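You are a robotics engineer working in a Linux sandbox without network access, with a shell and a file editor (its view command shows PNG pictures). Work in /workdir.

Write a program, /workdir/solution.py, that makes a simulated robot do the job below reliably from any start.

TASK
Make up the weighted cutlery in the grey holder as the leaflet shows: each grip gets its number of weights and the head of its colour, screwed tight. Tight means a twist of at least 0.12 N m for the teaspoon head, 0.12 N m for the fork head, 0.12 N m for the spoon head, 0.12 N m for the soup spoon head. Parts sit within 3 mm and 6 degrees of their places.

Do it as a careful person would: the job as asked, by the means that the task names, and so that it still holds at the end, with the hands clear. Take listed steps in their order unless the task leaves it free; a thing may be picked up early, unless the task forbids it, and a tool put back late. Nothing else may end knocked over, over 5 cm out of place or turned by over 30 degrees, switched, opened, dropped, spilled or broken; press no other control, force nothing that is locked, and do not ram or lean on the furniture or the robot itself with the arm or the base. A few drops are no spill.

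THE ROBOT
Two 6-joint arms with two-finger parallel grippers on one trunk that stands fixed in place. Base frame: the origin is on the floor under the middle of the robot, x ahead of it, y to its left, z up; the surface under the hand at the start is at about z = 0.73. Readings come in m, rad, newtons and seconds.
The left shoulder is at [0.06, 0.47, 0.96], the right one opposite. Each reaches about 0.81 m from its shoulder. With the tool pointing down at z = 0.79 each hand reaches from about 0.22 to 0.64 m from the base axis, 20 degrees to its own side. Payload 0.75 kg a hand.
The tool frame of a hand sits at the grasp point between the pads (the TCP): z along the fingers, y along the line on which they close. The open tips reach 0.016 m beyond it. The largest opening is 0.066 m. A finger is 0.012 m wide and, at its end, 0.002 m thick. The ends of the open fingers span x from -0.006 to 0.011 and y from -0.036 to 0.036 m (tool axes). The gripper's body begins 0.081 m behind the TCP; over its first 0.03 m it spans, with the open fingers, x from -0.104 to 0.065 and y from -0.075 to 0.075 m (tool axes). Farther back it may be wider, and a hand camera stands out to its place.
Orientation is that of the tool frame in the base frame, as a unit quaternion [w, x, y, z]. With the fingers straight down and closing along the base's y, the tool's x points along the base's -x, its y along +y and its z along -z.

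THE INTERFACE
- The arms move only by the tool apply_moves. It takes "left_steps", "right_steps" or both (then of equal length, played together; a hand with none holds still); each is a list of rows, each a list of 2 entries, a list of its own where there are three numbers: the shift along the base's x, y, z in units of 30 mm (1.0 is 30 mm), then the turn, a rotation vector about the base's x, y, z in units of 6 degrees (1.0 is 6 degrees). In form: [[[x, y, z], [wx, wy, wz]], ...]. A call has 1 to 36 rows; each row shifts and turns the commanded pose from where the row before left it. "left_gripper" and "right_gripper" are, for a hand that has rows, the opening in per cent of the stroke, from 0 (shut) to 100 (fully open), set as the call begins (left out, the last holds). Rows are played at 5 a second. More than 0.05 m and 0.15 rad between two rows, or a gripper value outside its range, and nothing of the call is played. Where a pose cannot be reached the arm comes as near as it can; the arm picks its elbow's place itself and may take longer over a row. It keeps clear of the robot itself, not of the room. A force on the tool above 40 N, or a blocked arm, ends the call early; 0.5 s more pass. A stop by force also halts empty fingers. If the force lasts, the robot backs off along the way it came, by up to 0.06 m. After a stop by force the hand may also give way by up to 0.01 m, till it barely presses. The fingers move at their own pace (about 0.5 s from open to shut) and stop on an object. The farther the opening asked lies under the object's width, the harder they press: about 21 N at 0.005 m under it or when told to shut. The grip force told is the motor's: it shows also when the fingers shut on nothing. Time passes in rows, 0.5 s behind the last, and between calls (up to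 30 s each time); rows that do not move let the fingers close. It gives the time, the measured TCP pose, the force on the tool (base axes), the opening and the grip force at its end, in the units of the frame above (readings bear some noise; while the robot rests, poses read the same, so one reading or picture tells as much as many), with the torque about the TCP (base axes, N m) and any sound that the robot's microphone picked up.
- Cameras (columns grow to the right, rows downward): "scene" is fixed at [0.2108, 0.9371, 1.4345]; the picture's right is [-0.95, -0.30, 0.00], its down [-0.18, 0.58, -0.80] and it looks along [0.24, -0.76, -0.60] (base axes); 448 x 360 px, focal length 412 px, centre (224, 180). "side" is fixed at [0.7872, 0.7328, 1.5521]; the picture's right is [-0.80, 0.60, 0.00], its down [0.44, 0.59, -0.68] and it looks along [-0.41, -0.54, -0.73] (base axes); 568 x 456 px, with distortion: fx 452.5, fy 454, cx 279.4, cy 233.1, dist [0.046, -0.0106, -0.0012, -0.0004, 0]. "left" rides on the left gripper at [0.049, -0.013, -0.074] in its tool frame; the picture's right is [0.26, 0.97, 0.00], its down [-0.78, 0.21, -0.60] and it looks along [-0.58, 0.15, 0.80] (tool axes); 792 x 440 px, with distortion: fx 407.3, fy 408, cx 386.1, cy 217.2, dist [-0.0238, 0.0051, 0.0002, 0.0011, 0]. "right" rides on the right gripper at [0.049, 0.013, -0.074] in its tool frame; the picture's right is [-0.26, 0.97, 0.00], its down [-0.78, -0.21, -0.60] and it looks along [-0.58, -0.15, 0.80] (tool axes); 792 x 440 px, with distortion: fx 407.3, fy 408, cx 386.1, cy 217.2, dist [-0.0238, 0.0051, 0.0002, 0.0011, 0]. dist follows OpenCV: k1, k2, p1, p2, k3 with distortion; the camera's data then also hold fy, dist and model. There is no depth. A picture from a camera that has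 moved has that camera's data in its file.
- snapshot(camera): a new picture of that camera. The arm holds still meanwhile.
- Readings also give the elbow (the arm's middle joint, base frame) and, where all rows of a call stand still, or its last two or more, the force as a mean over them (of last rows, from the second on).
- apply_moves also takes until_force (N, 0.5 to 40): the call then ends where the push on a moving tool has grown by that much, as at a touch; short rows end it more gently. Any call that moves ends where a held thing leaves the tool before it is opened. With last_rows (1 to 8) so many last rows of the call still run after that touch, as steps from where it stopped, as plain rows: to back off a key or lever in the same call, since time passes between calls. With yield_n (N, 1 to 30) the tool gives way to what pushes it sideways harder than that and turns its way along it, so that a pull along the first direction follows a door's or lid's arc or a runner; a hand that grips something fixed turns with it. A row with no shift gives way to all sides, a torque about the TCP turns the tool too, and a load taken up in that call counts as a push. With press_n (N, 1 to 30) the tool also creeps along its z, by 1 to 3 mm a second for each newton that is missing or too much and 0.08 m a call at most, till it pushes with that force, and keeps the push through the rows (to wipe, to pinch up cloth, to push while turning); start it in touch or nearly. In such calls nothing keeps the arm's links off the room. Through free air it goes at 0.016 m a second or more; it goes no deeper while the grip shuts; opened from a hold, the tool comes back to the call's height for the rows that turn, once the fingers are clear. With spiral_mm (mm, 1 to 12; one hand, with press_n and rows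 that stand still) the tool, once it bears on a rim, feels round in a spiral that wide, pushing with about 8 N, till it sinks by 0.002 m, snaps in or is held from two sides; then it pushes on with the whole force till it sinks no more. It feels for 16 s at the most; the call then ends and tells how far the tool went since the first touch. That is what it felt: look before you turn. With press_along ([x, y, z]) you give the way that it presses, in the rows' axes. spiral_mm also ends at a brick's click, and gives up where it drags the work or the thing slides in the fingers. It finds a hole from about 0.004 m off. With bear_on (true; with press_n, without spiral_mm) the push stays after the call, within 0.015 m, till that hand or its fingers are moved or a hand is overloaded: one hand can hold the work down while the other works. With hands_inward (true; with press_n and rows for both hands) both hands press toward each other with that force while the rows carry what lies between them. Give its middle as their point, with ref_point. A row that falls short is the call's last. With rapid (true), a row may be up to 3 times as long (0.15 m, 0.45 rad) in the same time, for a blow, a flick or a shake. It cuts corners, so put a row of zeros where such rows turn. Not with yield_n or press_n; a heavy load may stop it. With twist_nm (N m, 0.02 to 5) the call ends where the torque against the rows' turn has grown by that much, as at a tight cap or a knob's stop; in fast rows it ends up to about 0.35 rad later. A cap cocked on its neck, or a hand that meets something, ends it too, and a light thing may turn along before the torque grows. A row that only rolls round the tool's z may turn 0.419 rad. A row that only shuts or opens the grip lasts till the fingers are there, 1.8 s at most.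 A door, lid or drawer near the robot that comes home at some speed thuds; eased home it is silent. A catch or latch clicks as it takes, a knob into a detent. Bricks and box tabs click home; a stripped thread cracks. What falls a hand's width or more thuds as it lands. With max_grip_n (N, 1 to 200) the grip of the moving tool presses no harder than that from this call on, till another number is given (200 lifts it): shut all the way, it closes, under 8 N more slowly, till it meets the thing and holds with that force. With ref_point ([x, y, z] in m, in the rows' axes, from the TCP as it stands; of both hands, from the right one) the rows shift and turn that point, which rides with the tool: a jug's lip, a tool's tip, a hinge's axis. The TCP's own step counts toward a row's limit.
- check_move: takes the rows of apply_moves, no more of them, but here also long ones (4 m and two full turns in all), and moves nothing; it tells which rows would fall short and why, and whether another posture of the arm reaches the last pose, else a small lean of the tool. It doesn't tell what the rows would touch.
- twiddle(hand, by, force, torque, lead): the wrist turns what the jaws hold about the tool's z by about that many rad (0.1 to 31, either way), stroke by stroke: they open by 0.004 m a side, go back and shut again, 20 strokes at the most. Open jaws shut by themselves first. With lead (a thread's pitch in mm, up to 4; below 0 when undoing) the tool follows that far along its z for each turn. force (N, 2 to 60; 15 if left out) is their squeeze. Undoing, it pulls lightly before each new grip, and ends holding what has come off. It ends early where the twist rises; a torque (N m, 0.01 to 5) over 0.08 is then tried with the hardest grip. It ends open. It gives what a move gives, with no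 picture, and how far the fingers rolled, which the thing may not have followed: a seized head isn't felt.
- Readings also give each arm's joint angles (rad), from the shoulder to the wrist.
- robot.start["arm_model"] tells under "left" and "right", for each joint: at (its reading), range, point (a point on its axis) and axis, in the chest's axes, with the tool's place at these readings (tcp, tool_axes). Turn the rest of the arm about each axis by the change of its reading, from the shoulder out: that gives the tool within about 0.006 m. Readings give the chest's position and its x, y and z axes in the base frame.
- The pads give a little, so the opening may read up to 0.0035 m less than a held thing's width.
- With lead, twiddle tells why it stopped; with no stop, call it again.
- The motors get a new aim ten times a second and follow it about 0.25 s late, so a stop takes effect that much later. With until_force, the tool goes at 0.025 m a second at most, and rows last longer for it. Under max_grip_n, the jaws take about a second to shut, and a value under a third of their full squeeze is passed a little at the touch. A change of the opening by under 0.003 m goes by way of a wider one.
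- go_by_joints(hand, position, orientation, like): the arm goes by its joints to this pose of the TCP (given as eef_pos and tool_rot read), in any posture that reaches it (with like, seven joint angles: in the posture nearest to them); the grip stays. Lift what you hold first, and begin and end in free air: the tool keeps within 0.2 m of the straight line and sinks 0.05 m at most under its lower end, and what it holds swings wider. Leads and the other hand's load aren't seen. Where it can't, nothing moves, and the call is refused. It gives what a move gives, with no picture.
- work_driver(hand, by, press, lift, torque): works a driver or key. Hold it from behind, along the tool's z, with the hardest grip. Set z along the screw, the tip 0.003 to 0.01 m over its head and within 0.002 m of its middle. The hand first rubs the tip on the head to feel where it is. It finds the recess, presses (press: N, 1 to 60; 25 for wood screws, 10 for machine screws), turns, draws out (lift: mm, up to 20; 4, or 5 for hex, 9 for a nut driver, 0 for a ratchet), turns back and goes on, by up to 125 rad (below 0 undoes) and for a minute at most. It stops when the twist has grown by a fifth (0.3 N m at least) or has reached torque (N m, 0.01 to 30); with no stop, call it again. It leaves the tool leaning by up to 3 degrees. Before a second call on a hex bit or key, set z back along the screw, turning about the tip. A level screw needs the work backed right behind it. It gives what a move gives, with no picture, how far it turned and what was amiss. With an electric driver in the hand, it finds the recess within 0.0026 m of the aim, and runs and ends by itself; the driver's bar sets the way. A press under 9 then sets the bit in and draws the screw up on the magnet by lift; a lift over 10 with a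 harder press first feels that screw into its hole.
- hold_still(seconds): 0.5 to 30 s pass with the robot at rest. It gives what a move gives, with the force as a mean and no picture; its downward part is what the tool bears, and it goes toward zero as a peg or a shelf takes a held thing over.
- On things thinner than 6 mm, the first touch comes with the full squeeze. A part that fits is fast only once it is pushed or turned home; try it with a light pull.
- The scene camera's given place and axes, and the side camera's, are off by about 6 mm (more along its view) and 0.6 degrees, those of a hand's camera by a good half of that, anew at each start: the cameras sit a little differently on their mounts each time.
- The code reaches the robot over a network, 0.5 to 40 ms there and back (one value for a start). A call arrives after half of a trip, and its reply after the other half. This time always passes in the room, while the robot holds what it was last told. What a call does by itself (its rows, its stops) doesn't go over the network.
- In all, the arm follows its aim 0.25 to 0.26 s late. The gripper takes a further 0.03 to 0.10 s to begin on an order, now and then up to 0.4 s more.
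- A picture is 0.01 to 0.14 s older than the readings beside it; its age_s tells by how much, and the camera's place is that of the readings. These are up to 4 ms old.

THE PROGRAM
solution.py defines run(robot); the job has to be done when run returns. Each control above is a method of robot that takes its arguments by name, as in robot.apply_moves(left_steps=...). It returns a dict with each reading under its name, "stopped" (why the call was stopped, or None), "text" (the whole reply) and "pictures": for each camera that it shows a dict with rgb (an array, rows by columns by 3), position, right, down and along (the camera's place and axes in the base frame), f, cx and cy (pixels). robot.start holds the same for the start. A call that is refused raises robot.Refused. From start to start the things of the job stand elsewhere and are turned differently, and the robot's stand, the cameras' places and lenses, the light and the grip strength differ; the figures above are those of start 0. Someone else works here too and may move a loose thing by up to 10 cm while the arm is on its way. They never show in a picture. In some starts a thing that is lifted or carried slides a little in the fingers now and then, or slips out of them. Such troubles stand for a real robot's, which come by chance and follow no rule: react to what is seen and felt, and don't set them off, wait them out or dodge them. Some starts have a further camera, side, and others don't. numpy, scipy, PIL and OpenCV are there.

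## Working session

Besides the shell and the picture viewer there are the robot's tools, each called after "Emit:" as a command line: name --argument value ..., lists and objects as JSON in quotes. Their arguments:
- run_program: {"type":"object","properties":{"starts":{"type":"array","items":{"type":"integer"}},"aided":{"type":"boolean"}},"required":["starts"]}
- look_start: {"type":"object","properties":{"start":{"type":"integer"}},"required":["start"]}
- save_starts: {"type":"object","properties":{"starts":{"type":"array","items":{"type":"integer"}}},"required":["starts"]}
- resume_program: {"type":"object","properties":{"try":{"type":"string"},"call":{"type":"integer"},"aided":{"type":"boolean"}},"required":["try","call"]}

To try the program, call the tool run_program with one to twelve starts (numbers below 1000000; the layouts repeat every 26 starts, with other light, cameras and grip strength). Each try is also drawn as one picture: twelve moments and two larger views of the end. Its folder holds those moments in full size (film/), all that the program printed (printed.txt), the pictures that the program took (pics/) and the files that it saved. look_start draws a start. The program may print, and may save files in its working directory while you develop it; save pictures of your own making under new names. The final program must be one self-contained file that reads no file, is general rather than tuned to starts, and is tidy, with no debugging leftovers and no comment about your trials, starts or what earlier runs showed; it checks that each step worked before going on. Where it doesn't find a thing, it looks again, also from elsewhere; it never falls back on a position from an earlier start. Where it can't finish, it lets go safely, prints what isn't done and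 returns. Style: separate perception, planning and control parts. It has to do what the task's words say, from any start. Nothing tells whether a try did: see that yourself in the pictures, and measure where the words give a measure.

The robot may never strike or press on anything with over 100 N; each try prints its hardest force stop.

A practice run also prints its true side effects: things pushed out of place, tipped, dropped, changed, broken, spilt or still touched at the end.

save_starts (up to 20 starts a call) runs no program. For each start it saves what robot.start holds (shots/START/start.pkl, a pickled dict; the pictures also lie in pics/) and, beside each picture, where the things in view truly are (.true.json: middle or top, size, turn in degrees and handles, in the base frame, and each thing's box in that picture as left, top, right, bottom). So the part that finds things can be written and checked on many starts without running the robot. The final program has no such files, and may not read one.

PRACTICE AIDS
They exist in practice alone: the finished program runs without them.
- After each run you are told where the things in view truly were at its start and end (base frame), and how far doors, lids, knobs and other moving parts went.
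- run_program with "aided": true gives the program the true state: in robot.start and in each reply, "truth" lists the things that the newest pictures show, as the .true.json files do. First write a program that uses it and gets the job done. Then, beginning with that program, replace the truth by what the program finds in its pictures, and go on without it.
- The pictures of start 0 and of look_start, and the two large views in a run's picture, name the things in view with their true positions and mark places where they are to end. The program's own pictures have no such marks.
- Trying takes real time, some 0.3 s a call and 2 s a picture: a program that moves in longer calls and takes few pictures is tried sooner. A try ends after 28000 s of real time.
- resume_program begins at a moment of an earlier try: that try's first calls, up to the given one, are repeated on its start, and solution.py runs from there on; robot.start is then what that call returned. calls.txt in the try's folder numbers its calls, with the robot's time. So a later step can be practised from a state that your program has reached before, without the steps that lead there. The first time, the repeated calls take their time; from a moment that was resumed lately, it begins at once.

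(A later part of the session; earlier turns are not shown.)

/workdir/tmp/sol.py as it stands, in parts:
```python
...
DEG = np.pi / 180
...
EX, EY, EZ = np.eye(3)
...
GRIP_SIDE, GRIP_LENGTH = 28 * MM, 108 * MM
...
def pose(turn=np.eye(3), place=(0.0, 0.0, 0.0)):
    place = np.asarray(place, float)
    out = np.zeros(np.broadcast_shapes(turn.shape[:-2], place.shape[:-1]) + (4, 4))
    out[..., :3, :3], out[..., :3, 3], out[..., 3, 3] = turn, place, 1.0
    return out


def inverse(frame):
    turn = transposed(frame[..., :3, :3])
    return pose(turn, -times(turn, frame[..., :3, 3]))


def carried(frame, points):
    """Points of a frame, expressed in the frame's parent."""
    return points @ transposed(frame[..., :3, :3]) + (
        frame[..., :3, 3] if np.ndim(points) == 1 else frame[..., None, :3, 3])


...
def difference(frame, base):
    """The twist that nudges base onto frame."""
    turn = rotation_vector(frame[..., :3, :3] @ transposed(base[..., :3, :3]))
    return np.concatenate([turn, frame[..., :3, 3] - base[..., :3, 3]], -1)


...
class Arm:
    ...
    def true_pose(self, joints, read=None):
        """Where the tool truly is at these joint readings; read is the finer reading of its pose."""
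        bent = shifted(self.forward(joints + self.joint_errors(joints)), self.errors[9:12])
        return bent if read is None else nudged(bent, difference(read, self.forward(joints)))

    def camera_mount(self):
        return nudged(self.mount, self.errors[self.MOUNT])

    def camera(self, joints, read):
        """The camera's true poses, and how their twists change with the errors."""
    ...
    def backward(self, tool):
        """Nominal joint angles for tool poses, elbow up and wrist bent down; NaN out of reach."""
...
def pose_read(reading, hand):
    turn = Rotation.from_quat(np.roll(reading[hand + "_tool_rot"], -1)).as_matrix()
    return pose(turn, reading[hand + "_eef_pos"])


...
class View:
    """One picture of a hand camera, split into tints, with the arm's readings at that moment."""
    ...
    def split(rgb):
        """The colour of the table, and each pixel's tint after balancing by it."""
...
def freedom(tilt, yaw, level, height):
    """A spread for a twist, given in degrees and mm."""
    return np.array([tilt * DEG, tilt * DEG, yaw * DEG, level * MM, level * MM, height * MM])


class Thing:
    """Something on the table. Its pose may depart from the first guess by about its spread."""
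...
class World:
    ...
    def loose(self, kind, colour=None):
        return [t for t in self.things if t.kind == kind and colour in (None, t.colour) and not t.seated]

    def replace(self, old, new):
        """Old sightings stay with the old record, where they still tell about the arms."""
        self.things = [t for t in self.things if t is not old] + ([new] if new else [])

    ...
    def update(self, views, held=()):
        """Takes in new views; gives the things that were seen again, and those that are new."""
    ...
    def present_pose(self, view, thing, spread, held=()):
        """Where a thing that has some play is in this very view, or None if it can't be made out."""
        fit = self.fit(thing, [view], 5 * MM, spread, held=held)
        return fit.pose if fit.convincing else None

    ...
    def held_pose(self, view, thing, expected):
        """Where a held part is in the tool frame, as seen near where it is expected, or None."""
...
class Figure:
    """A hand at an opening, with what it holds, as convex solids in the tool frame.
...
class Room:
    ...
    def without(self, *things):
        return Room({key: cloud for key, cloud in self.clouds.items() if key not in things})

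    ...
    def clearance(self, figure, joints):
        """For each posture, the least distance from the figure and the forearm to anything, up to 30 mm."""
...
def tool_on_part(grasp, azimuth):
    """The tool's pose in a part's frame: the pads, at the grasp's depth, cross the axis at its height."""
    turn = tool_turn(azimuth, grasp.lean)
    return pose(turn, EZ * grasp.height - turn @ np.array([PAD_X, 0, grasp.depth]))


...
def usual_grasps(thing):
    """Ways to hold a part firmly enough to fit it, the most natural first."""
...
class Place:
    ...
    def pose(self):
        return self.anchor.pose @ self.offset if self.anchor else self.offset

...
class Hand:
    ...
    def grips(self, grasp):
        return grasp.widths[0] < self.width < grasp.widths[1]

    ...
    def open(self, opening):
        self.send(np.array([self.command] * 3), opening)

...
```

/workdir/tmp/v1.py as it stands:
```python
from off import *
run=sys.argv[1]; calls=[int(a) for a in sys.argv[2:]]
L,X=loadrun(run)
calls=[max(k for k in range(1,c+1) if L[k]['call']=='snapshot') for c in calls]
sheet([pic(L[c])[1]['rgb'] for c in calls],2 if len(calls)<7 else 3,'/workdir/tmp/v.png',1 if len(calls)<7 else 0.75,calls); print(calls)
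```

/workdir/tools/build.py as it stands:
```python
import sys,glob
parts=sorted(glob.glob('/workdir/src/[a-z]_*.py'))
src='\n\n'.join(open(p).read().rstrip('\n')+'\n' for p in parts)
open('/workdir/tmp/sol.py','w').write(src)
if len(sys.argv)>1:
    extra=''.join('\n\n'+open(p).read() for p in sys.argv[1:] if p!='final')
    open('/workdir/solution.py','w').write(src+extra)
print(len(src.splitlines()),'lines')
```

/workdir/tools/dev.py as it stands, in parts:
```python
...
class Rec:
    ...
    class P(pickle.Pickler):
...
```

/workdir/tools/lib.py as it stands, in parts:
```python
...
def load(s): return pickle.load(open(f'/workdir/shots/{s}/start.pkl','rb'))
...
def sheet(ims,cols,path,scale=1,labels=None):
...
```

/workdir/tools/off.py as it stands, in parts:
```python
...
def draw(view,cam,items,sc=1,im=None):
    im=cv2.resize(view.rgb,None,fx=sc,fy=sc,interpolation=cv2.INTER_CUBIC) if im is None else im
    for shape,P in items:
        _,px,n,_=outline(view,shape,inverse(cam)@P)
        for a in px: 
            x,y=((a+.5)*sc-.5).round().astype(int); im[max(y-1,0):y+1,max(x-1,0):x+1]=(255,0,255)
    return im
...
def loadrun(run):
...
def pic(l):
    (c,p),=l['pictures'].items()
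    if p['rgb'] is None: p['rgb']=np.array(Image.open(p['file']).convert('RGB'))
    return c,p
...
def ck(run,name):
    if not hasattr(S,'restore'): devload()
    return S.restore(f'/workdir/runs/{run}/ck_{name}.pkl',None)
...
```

```bash
cd /workdir && cat > tmp/t15.py <<'E'
from off import *
run,h,a,b=sys.argv[1],sys.argv[2],int(sys.argv[3]),int(sys.argv[4])
L,X=loadrun(run)
for i in range(a,b+1):
    l=L[i]; print(i,l['call'][:5],np.array(l[h+'_eef_pos'])*1000,l[h+'_joint angles'],l[h+'_force'],l[h+'_grip_width'], np.array(l['kw'].get(h+'_steps',[[[0,0,0],[0,0,0]]])).sum(0).ravel()*[30,30,30,6,6,6], l['text'].split('heard')[1:] if 'heard' in l['text'] else '')
E
grep -B3 "^\[690\] pick" runs/023_start23/notes.txt | cut -c1-100; h=$(grep -B3 "^\[690\] pick" runs/023_start23/notes.txt | grep -o "left\|right" | head -1); ./py tmp/t15.py 023_start23 $h 695 708; ./py tmp/v1.py 023_start23 692 696 707 709; grep -h -A4 "anchor" runs/023_*/notes.txt | grep -A1 "\] in .* 8 \[" | grep -v "^--" | paste - - | grep -c . 
```

```text
[682] CHECKPOINT head_yellow
[682] PLAN blue head [ 0.55 -0.27] right lean 42 direct
[687] arrive [ 0.64 -0.13  0.16  0.76 -0.52 -1.81]
[690] pick blue head [ 1.6  -0.34 -0.82  2.28  0.5   0.82] width 0.0268
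695 apply [521.6  39.  884.5] [0.648, 1.009, 0.0, 0.78, 0.922, 0.923, -1.323] [2.1, 1.6, 3.0] 0.0268 [  2.7   -3.43 -58.47  -0.38   0.3   -0.38] 
696 snaps [521.6  39.  884.5] [0.648, 1.009, 0.0, 0.78, 0.922, 0.923, -1.323] [2.1, 1.6, 3.0] 0.0268 [0 0 0 0 0 0] 
697 apply [522.   39.9 877.9] [0.648, 1.026, 0.0, 0.77, 0.927, 0.923, -1.328] [-6.2, -5.0, 0.8] 0.0268 [ 1.06  2.36 -2.9   0.36 -0.53  0.42] 
698 apply [521.3  40.5 878.6] [0.648, 1.026, 0.0, 0.768, 0.932, 0.927, -1.328] [-6.1, -4.1, 0.8] 0.0268 [-0.83  1.12  1.59  0.56  0.5  -0.06] 
699 apply [520.8  40.7 878.8] [0.648, 1.026, 0.0, 0.768, 0.937, 0.929, -1.328] [-5.5, -5.0, 0.4] 0.0268 [-0.26  0.63  0.91  0.32  0.24 -0.08] 
700 apply [520.5  42.1 875.9] [0.648, 1.037, 0.0, 0.764, 0.953, 0.927, -1.335] [-6.5, -4.4, 5.2] 0.0268 [ -1.09  -0.82 -13.1   -0.67   0.89   0.  ] 
701 apply [521.6  43.6 875.4] [0.648, 1.042, 0.0, 0.761, 0.969, 0.922, -1.342] [0.1, -1.0, 10.1] 0.0268 [ -0.98  -0.74 -10.15  -0.52   0.69  -0.  ] 
702 apply [524.3  38.2 865.6] [0.639, 1.061, 0.0, 0.75, 0.962, 0.934, -1.333] [-9.2, -9.6, 11.6] 0.0268 [-1.05 -0.79 -9.6  -0.49  0.65  0.  ] 
703 apply [524.4  37.8 865.9] [0.644, 1.04, 0.0, 0.782, 0.942, 0.902, -1.358] [10.1, 5.3, -1.4] 0.0268 [ 2.39  3.06 33.44  1.34 -4.29  0.32] 
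704 apply [522.8  41.  866. ] [0.777, 0.841, 0.0, 1.176, 0.764, 0.297, -0.894] [-0.5, -0.2, 0.8] 0.0268 [  4.22  -2.02  -6.25   0.55   1.01 -31.15] 
705 apply [524.3  40.3 866.7] [0.775, 0.84, 0.0, 1.176, 0.763, 0.29, -0.892] [2.1, 1.1, -0.9] 0.0456 [0. 0. 0. 0. 0. 0.] 
706 apply [511.5  16.1 883.9] [0.761, 0.723, 0.0, 1.34, 0.888, 0.264, -1.03] [6.2, 5.4, -3.1] 0.0456 [-13.21 -25.03  24.39   0.21  -0.66  -0.52] 
707 snaps [511.5  16.1 883.9] [0.761, 0.723, 0.0, 1.34, 0.888, 0.264, -1.03] [6.2, 5.4, -3.1] 0.0456 [0 0 0 0 0 0] 
708 apply [ 302.9 -505.9 1047.9] [-0.141, -0.363, 0.0, 1.981, -0.007, 1.541, -0.138] [5.3, -0.3, 1.8] 0.0456 [-214.81 -522.68  139.9   -33.33   49.09  -52.99] 
[692, 696, 707, 707]
29
```

View /workdir/tmp/v.png

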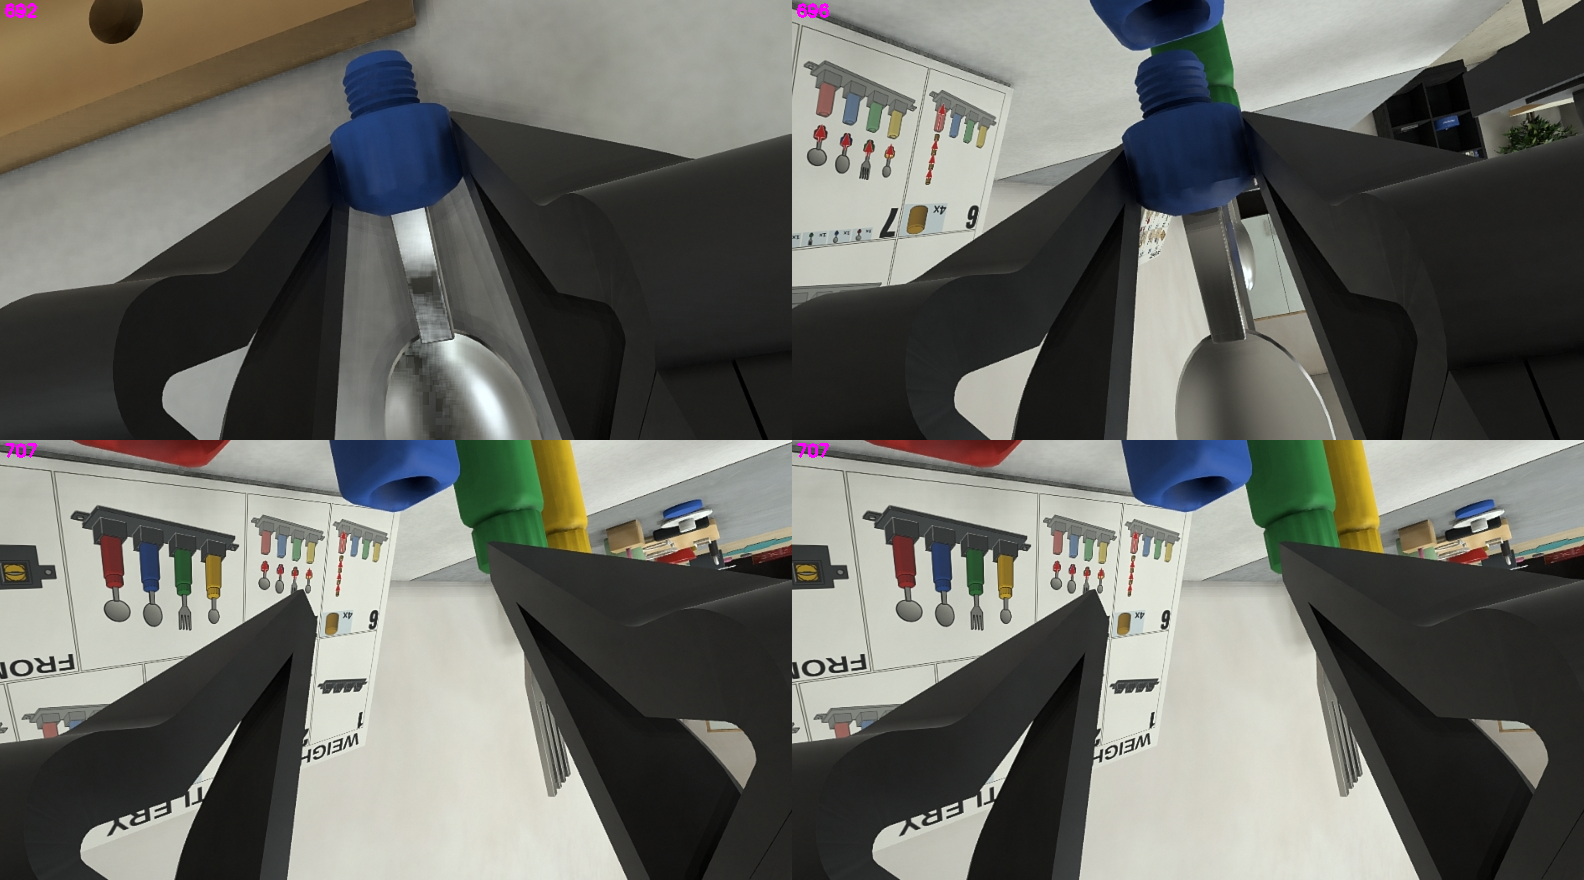

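```bash
cd /workdir && cat > tmp/t18.py <<'E'
from off import *
job=ck('023_start23','head_yellow')[0]; w=job.world
L,X=loadrun('023_start23'); arms={a.hand:a for a in job.arms}; arm=arms['right']
head=w.loose('head','blue')[0]; grip=job.grips['blue']; print('grip',grip.pose[:3,3]*1000,carried(grip.pose,EZ*GRIP_LENGTH)*1000,difference(grip.pose,pose())[:3]/DEG)
w.replace(head,None)
g=usual_grasps(head)[3]; print(g.lean/DEG)
held=inverse(tool_on_part(g,0.0)); ims=[]
for i in (692,696,707):
    c,p=pic(L[i]); v=View(arm,L[i],p)
    items=[]
    tool=arm.true_pose(v.joints,v.read)
    if i<700:
        h=w.held_pose(v,head,held); print(i,'held',difference(h,held)*U); held=h
    w.update([v],[Thing('head','blue',tool@held)] if i<700 else [Thing('head','blue',pose())]); print('jitter',v.jitter*U)
    if i<700: items.append((head.shape,v.camera@inverse(arm.camera_mount())@held))
    items+=[(t.shape,t.pose) for t in w.things if t.seated]
    ims.append(draw(v,v.camera,items,2)[:440,400:1200]); print('cam',v.camera[:3,3]*1000, 'foot',carried(v.camera@inverse(arm.camera_mount()),held[:3,3])*1000)
    s=w.present_pose(v,grip,freedom(1.2,2,1,0.3)); print('present',None if s is None else carried(s,EZ*GRIP_LENGTH)*1000)
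    if i==696: v0=v
room=job.room
for i in range(696,706):
    j=arm.backward(pose_read(L[i],'right')); t=arm.true_pose(j)
    corr=v0.camera@inverse(arm.true_pose(v0.joints,v0.read)@arm.camera_mount())
    print(i,'foot',carried(corr@t,held[:3,3])*1000,'clear',room.without(grip).clearance(Figure(arm,0.027),j[None])*1000)
sheet(ims,2,'/workdir/tmp/v.png',1,[692,696,707])
E
./py tmp/t18.py
```

```text
grip [515.19  47.74 737.81] [515.58  47.85 845.81] [-0.06  0.21  0.56]
45.0
692 held [ 0.51  8.55 -0.59  2.31 -0.11 -6.04]
jitter [ 0.03 -0.02  0.01  0.2   0.33  0.03]
cam [ 508.71 -259.7   857.77] foot [ 551.26 -266.32  770.03]
present None
696 held [ 0.2  -0.02 -0.23  0.19  0.05 -0.2 ]
jitter [-0.02 -0.01 -0.01  0.22 -0.24 -0.1 ]
cam [506.36 -43.96 891.28] foot [517.09  46.15 855.47]
present [515.49  48.25 845.71]
jitter [ 0.01 -0.01 -0.01  0.11 -0.12  0.29]
cam [451.26 -49.62 891.17] foot [507.23  22.14 856.04]
present [516.13  47.12 845.76]
696 foot [517.17  46.07 855.44] clear [27.19]
697 foot [517.44  46.99 848.83] clear [22.56]
698 foot [516.64  47.71 849.52] clear [22.23]
699 foot [516.03  48.   849.71] clear [21.93]
700 foot [515.47  49.62 846.8 ] clear [18.48]
701 foot [516.51  51.5  846.29] clear [16.05]
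702 foot [518.84  45.73 836.48] clear [15.58]
703 foot [520.06  44.84 836.79] clear [16.9]
704 foot [518.29  47.4  837.93] clear [18.57]
705 foot [519.93  46.77 838.64] clear [19.]
```

View /workdir/tmp/v.png

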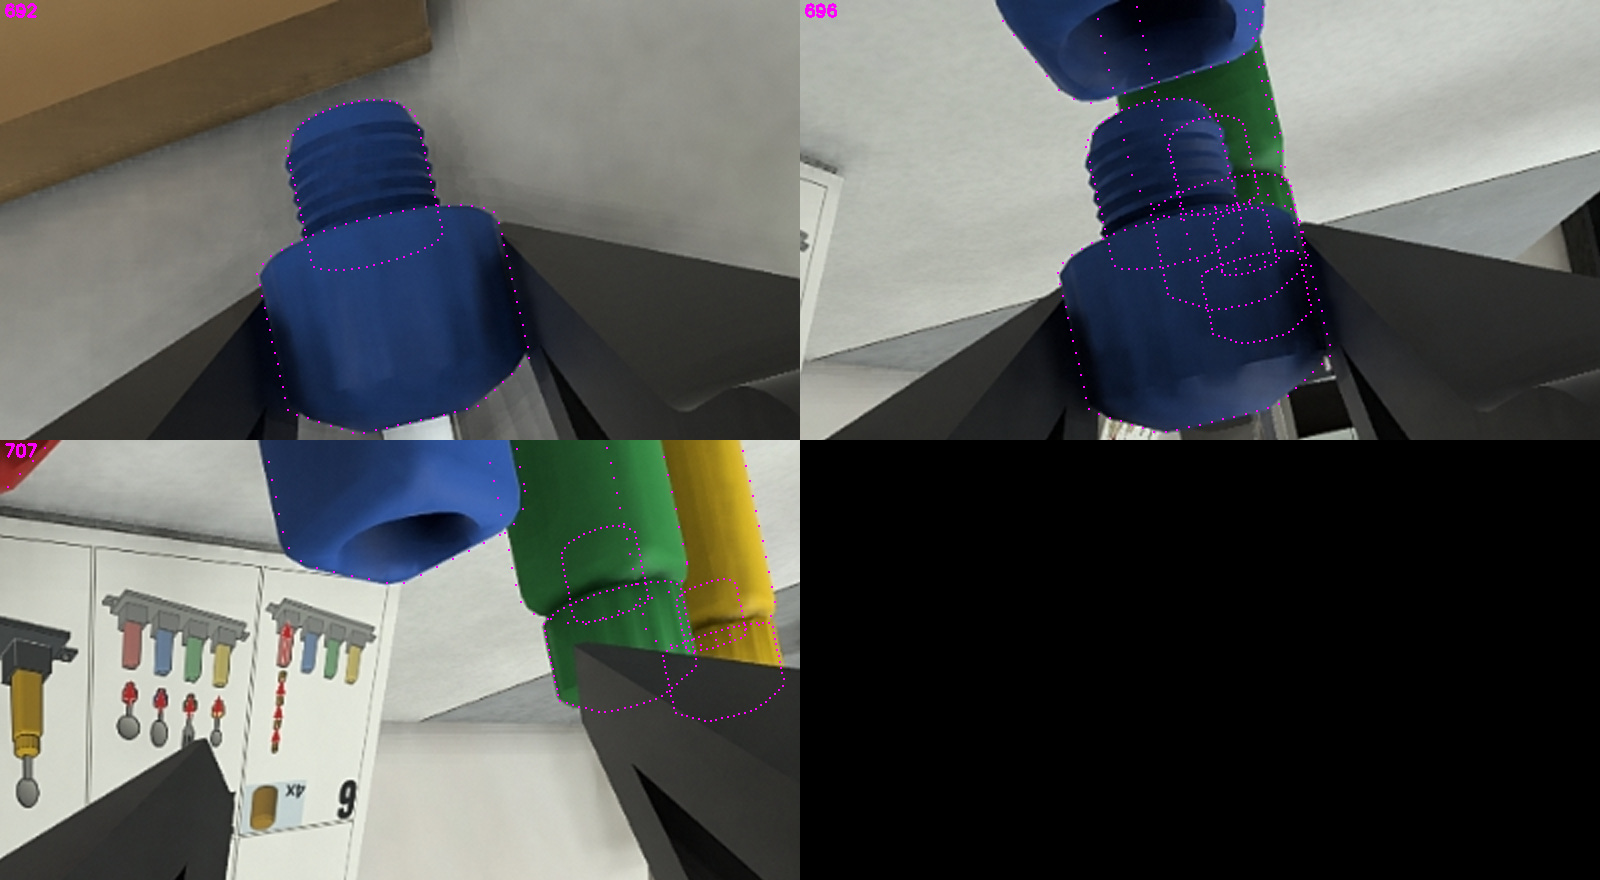

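```bash
cd /workdir && cat > tmp/t19.py <<'E'
from off import *
import re
kind=sys.argv[2]
for d in sorted(glob.glob('/workdir/runs/'+sys.argv[1])):
    run=os.path.basename(d); L=pickle.load(open(d+'/log.pkl','rb')); N=open(d+'/notes.txt').read().split('\n')
    for i,n in enumerate(N):
        m=re.match(r'\[\d+\] PLAN (\w+) (\w+) .* (left|right) lean (\S+) (.*)',n)
        if m: col,k,h,lean,direct=m.groups()
        m=re.match(r'\[(\d+)\] in (\S+) (\S+) (\S+) \[(.*?)\]',n)
        if m and k==kind and float(m.group(4))>0:
            b=int(m.group(1)); a=int(re.match(r'\[(\d+)',N[i-1]).group(1)); end=np.array(m.group(5).split(),float); P=lambda c:np.array(L[c][h+'_eef_pos'])*1000
            dips=[c for c in range(a+1,b+1) if len(L[c]['kw'][h+'_steps'])==5]
            if not dips: continue
            s=' '.join('(%.1f %.1f %.1f)'%tuple(P(c)-P(b)+end) for c in [dips[0]-1]+dips)
            print(run[4:],b,col[:3],h[0],lean,s)
E
./py tmp/t19.py "023*" head
```

```text
start0 416 red l 50 (0.1 -0.8 5.8) (-0.6 1.2 -6.9)
start0 589 blu l 49 (0.2 0.0 7.5) (-0.7 1.8 -6.8) (-0.1 1.0 -6.9)
start0 731 gre l 49 (0.2 0.2 4.5) (-1.0 1.8 -6.5) (-1.0 1.8 -6.6) (-0.6 1.9 -6.7)
start0 849 yel l 48 (0.7 0.2 6.4) (-1.7 2.1 -6.6) (-1.5 2.2 -6.7) (-1.3 1.9 -6.8)
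start1 367 gre r 49 (0.4 0.1 0.5) (1.1 -2.4 -6.9)
start1 452 blu r 45 (-0.5 0.1 2.4) (-0.3 -0.0 -3.9) (0.3 -1.3 -6.2) (0.4 -1.2 -6.3)
start1 608 yel l 40 (0.6 0.0 1.7) (-0.7 -0.1 -6.4) (-0.5 -0.3 -6.4) (-0.5 -0.4 -6.5)
start1 716 red r 49 (1.2 0.3 6.5) (-0.9 -0.2 -5.6) (-0.6 -0.9 -6.7) (-0.4 -0.7 -6.7)
start11 418 blu r 42 (0.7 0.1 2.7) (0.1 -0.8 -6.0) (0.1 1.0 -6.7) (0.2 1.2 -6.7)
start11 515 gre r 50 (-0.4 0.3 -0.5) (-0.1 -0.3 -5.3) (-0.0 -0.2 -6.6) (0.1 -0.1 -6.6)
start11 639 yel l 45 (0.3 -0.2 6.7) (-0.5 2.5 -6.3) (0.0 2.4 -6.4) (0.3 2.4 -6.4)
start11 750 red r 46 (0.5 0.5 6.4) (-1.6 -0.6 -5.9) (-0.6 -1.2 -6.8)
start20 460 blu r 39 (0.2 -0.1 4.7) (-0.3 -0.9 -4.7) (-0.9 -0.9 -7.0)
start20 564 red r 49 (-1.1 0.1 4.1) (-1.1 -1.2 -6.7) (-1.1 -1.0 -6.7) (-0.9 -1.0 -6.8)
start20 739 gre l 45 (0.2 0.9 0.2) (-1.2 1.0 -6.4) (-1.0 1.4 -6.5) (-1.0 1.2 -6.6)
start20 887 yel l 49 (0.6 0.2 5.3) (-0.8 1.8 -6.5) (-0.4 1.8 -6.6) (-0.1 1.8 -6.5)
start23 376 gre r 50 (-0.0 -0.3 -1.4) (1.1 0.8 -3.4) (1.1 0.0 -6.0) (1.3 0.5 -6.0)
start23 530 yel l 49 (0.4 0.4 7.4) (-0.4 2.1 -6.5) (-0.0 1.7 -6.6) (0.1 1.7 -6.6)
start23 702 blu r 42 (-0.2 0.1 4.0) (-0.5 1.5 1.1) (0.6 3.0 0.6) (3.3 -2.5 -9.2)
start23 760 blu r 38 (0.4 -0.3 2.1) (0.6 -0.5 -3.0) (-0.9 -0.2 -7.0)
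start23 900 red r 50 (0.3 -0.1 4.0) (-0.1 -1.7 -6.2) (0.5 -2.0 -6.9)
start3 428 red l 41 (-0.0 -0.4 2.8) (-0.8 0.2 -6.7) (-0.8 0.1 -6.8) (-0.9 -0.3 -6.9)
start3 570 blu l 50 (-0.4 0.1 1.7) (-1.3 0.5 -6.8)
start3 780 gre l 39 (0.5 -0.2 7.3) (-0.1 0.4 -4.6) (0.4 0.6 -6.8)
start3 920 yel l 49 (0.1 -0.0 5.4) (-0.6 0.9 -6.9)
start5 462 gre r 46 (-0.2 0.4 4.0) (-0.8 -0.7 -4.7) (-0.8 -0.7 -6.3) (-0.7 -0.7 -6.5)
start5 545 yel l 50 (1.4 -0.7 8.4) (0.6 0.6 -6.6) (0.9 0.5 -6.6) (0.9 0.1 -6.5)
start5 638 blu r 46 (0.1 0.4 2.3) (-0.6 -0.4 -2.2) (-0.6 -1.8 -6.5) (-0.5 -1.7 -6.5)
start5 754 red r 46 (0.9 0.5 7.7) (-0.2 -1.6 -6.6) (0.2 -1.6 -6.6) (0.3 -1.5 -6.7)
```

```bash
cd /workdir && ./py tmp/t19.py "023*" weight | awk 'NF>11' | head -20; ./py tmp/t19.py "023*" weight | wc -l; ./py tmp/t19.py "023*" grip | awk 'NF>11'; grep -h "\] in " runs/023*/notes.txt | awk '$5>0 && $5<7.9 {print $5}' | sort -n | awk '{printf "%.1f ",$1}'; grep -c "held None" runs/023*/notes.txt
```

```text
start0 251 bra l 10 (0.8 -0.3 4.8) (1.8 -0.7 -2.8) (1.2 0.2 -6.0)
start0 324 bra r 20 (0.9 1.4 7.3) (3.7 3.0 0.5) (4.1 3.2 -2.9) (2.6 2.2 -7.0)
start1 154 bra l 20 (-0.5 0.7 1.6) (-0.7 1.0 -1.0) (-1.1 0.9 -5.3)
start1 229 bra l 52 (-0.2 0.5 -3.3) (-0.3 0.5 -3.5) (-0.0 0.8 -5.1)
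start11 304 bra r 10 (-0.1 0.1 3.4) (0.5 0.4 -2.7) (-0.4 -0.3 -6.5)
start11 394 bra r 0 (0.1 0.3 4.6) (0.3 0.7 -4.8) (-0.1 0.4 -7.7)
start2 373 bra r 20 (0.6 0.6 4.7) (-1.2 0.4 1.5) (-2.3 0.1 -3.2)
start2 413 bra r 20 (0.0 0.2 3.2) (-0.2 0.5 -1.3) (-1.1 -0.8 -5.3)
start20 282 bra l 20 (-1.0 -1.8 0.1) (-2.6 -0.2 -3.4) (-2.6 -0.0 -5.1)
start20 393 bra r 10 (0.0 0.1 1.3) (-0.5 -0.5 -4.5) (-1.4 -1.3 -8.9)
start3 349 bra r 10 (0.3 0.5 1.0) (-0.8 0.7 -4.3) (-1.0 0.4 -6.5)
start5 255 bra l 30 (-0.2 -0.7 0.8) (-1.1 0.4 -2.3) (-1.6 0.8 -4.4)
start5 297 bra l 20 (0.6 -0.2 4.0) (1.3 -0.8 -0.7) (0.5 0.1 -6.4)
start5 439 bra r 10 (-0.1 -0.7 -1.5) (-1.8 -1.0 -2.9) (-2.8 -1.8 -7.8)
78
start0 76 yel l 10 (-0.5 -0.2 3.8) (-1.8 1.2 -6.2) (-2.0 0.9 -8.8)
start0 96 gre l 10 (-0.4 0.4 2.8) (-1.2 1.5 -6.1) (-1.2 1.5 -8.6)
start0 119 red l 20 (-1.4 0.4 -0.6) (-1.4 1.4 -5.2) (-1.3 1.3 -5.5) (-1.3 1.5 -8.9)
start0 169 blu l 10 (-0.5 0.8 -1.0) (-0.9 1.2 -5.7) (-1.0 1.3 -7.2)
start1 128 red r 20 (-0.6 -1.2 0.7) (-0.2 -1.5 -6.5) (-0.3 -1.5 -7.0)
start11 98 yel l 45 (-0.9 -0.3 0.1) (-1.4 1.1 -4.8) (-0.9 1.4 -8.5)
start11 120 gre l 20 (-0.6 0.4 -1.3) (-0.7 1.2 -4.8) (-1.2 1.2 -6.7) (-0.7 0.9 -8.0)
start11 181 red r 10 (-0.6 0.5 2.0) (-1.3 0.6 -6.6) (-1.1 0.7 -8.9)
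start2 176 blu l 38 (-0.4 -0.2 -1.5) (-0.2 0.2 -5.7) (-0.6 0.7 -9.8)
start2 203 red r 20 (0.0 0.2 1.7) (-0.4 -1.1 -5.6) (-0.5 -1.2 -6.9)
start20 201 red r 52 (0.1 0.6 5.5) (-0.8 -0.9 -5.2) (-0.8 -1.0 -8.1)
start23 126 blu l 20 (-0.5 0.8 -1.3) (-1.3 1.9 -4.7) (-1.1 1.9 -7.6)
start23 151 red r 38 (0.4 0.0 -1.6) (-0.3 -0.6 -5.6) (-0.1 -0.1 -8.2)
start3 163 blu r 38 (0.2 0.2 7.2) (-1.4 -0.9 -5.7) (-1.2 -0.6 -8.4)
start3 186 red l 30 (-0.5 0.4 -0.4) (-1.2 0.5 -4.7) (-1.0 0.1 -7.5)
start5 164 gre l 20 (-1.3 0.3 0.2) (-1.4 1.0 -5.8) (-0.9 1.0 -8.1)
start5 188 blu r 38 (-1.6 -1.0 -5.1) (-2.0 -0.2 -4.7) (-1.3 -1.1 -7.4)
start5 233 red r 20 (-1.0 -2.1 -3.5) (-1.2 -1.4 -5.4) (-0.7 -1.2 -7.6)
2.0 2.7 2.8 2.9 3.0 3.0 3.1 3.4 3.5 3.5 3.6 3.6 3.6 3.6 3.7 3.7 3.7 3.8 3.9 3.9 4.0 4.0 4.1 4.1 4.2 4.2 4.3 4.3 4.3 4.5 4.5 4.6 4.6 4.7 4.8 4.8 4.8 4.8 4.8 4.9 5.1 5.1 5.2 5.2 5.3 5.3 5.3 5.4 5.4 5.5 5.5 5.5 5.6 5.7 5.7 5.7 5.8 5.8 5.9 5.9 5.9 6.0 6.0 6.0 6.0 6.0 6.0 6.0 6.0 6.0 6.0 6.0 6.0 6.0 6.0 6.0 6.0 6.0 6.0 runs/023_start0/notes.txt:3
runs/023_start1/notes.txt:3
runs/023_start11/notes.txt:2
runs/023_start2/notes.txt:2
runs/023_start20/notes.txt:1
runs/023_start23/notes.txt:4
runs/023_start3/notes.txt:2
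runs/023_start5/notes.txt:2
```

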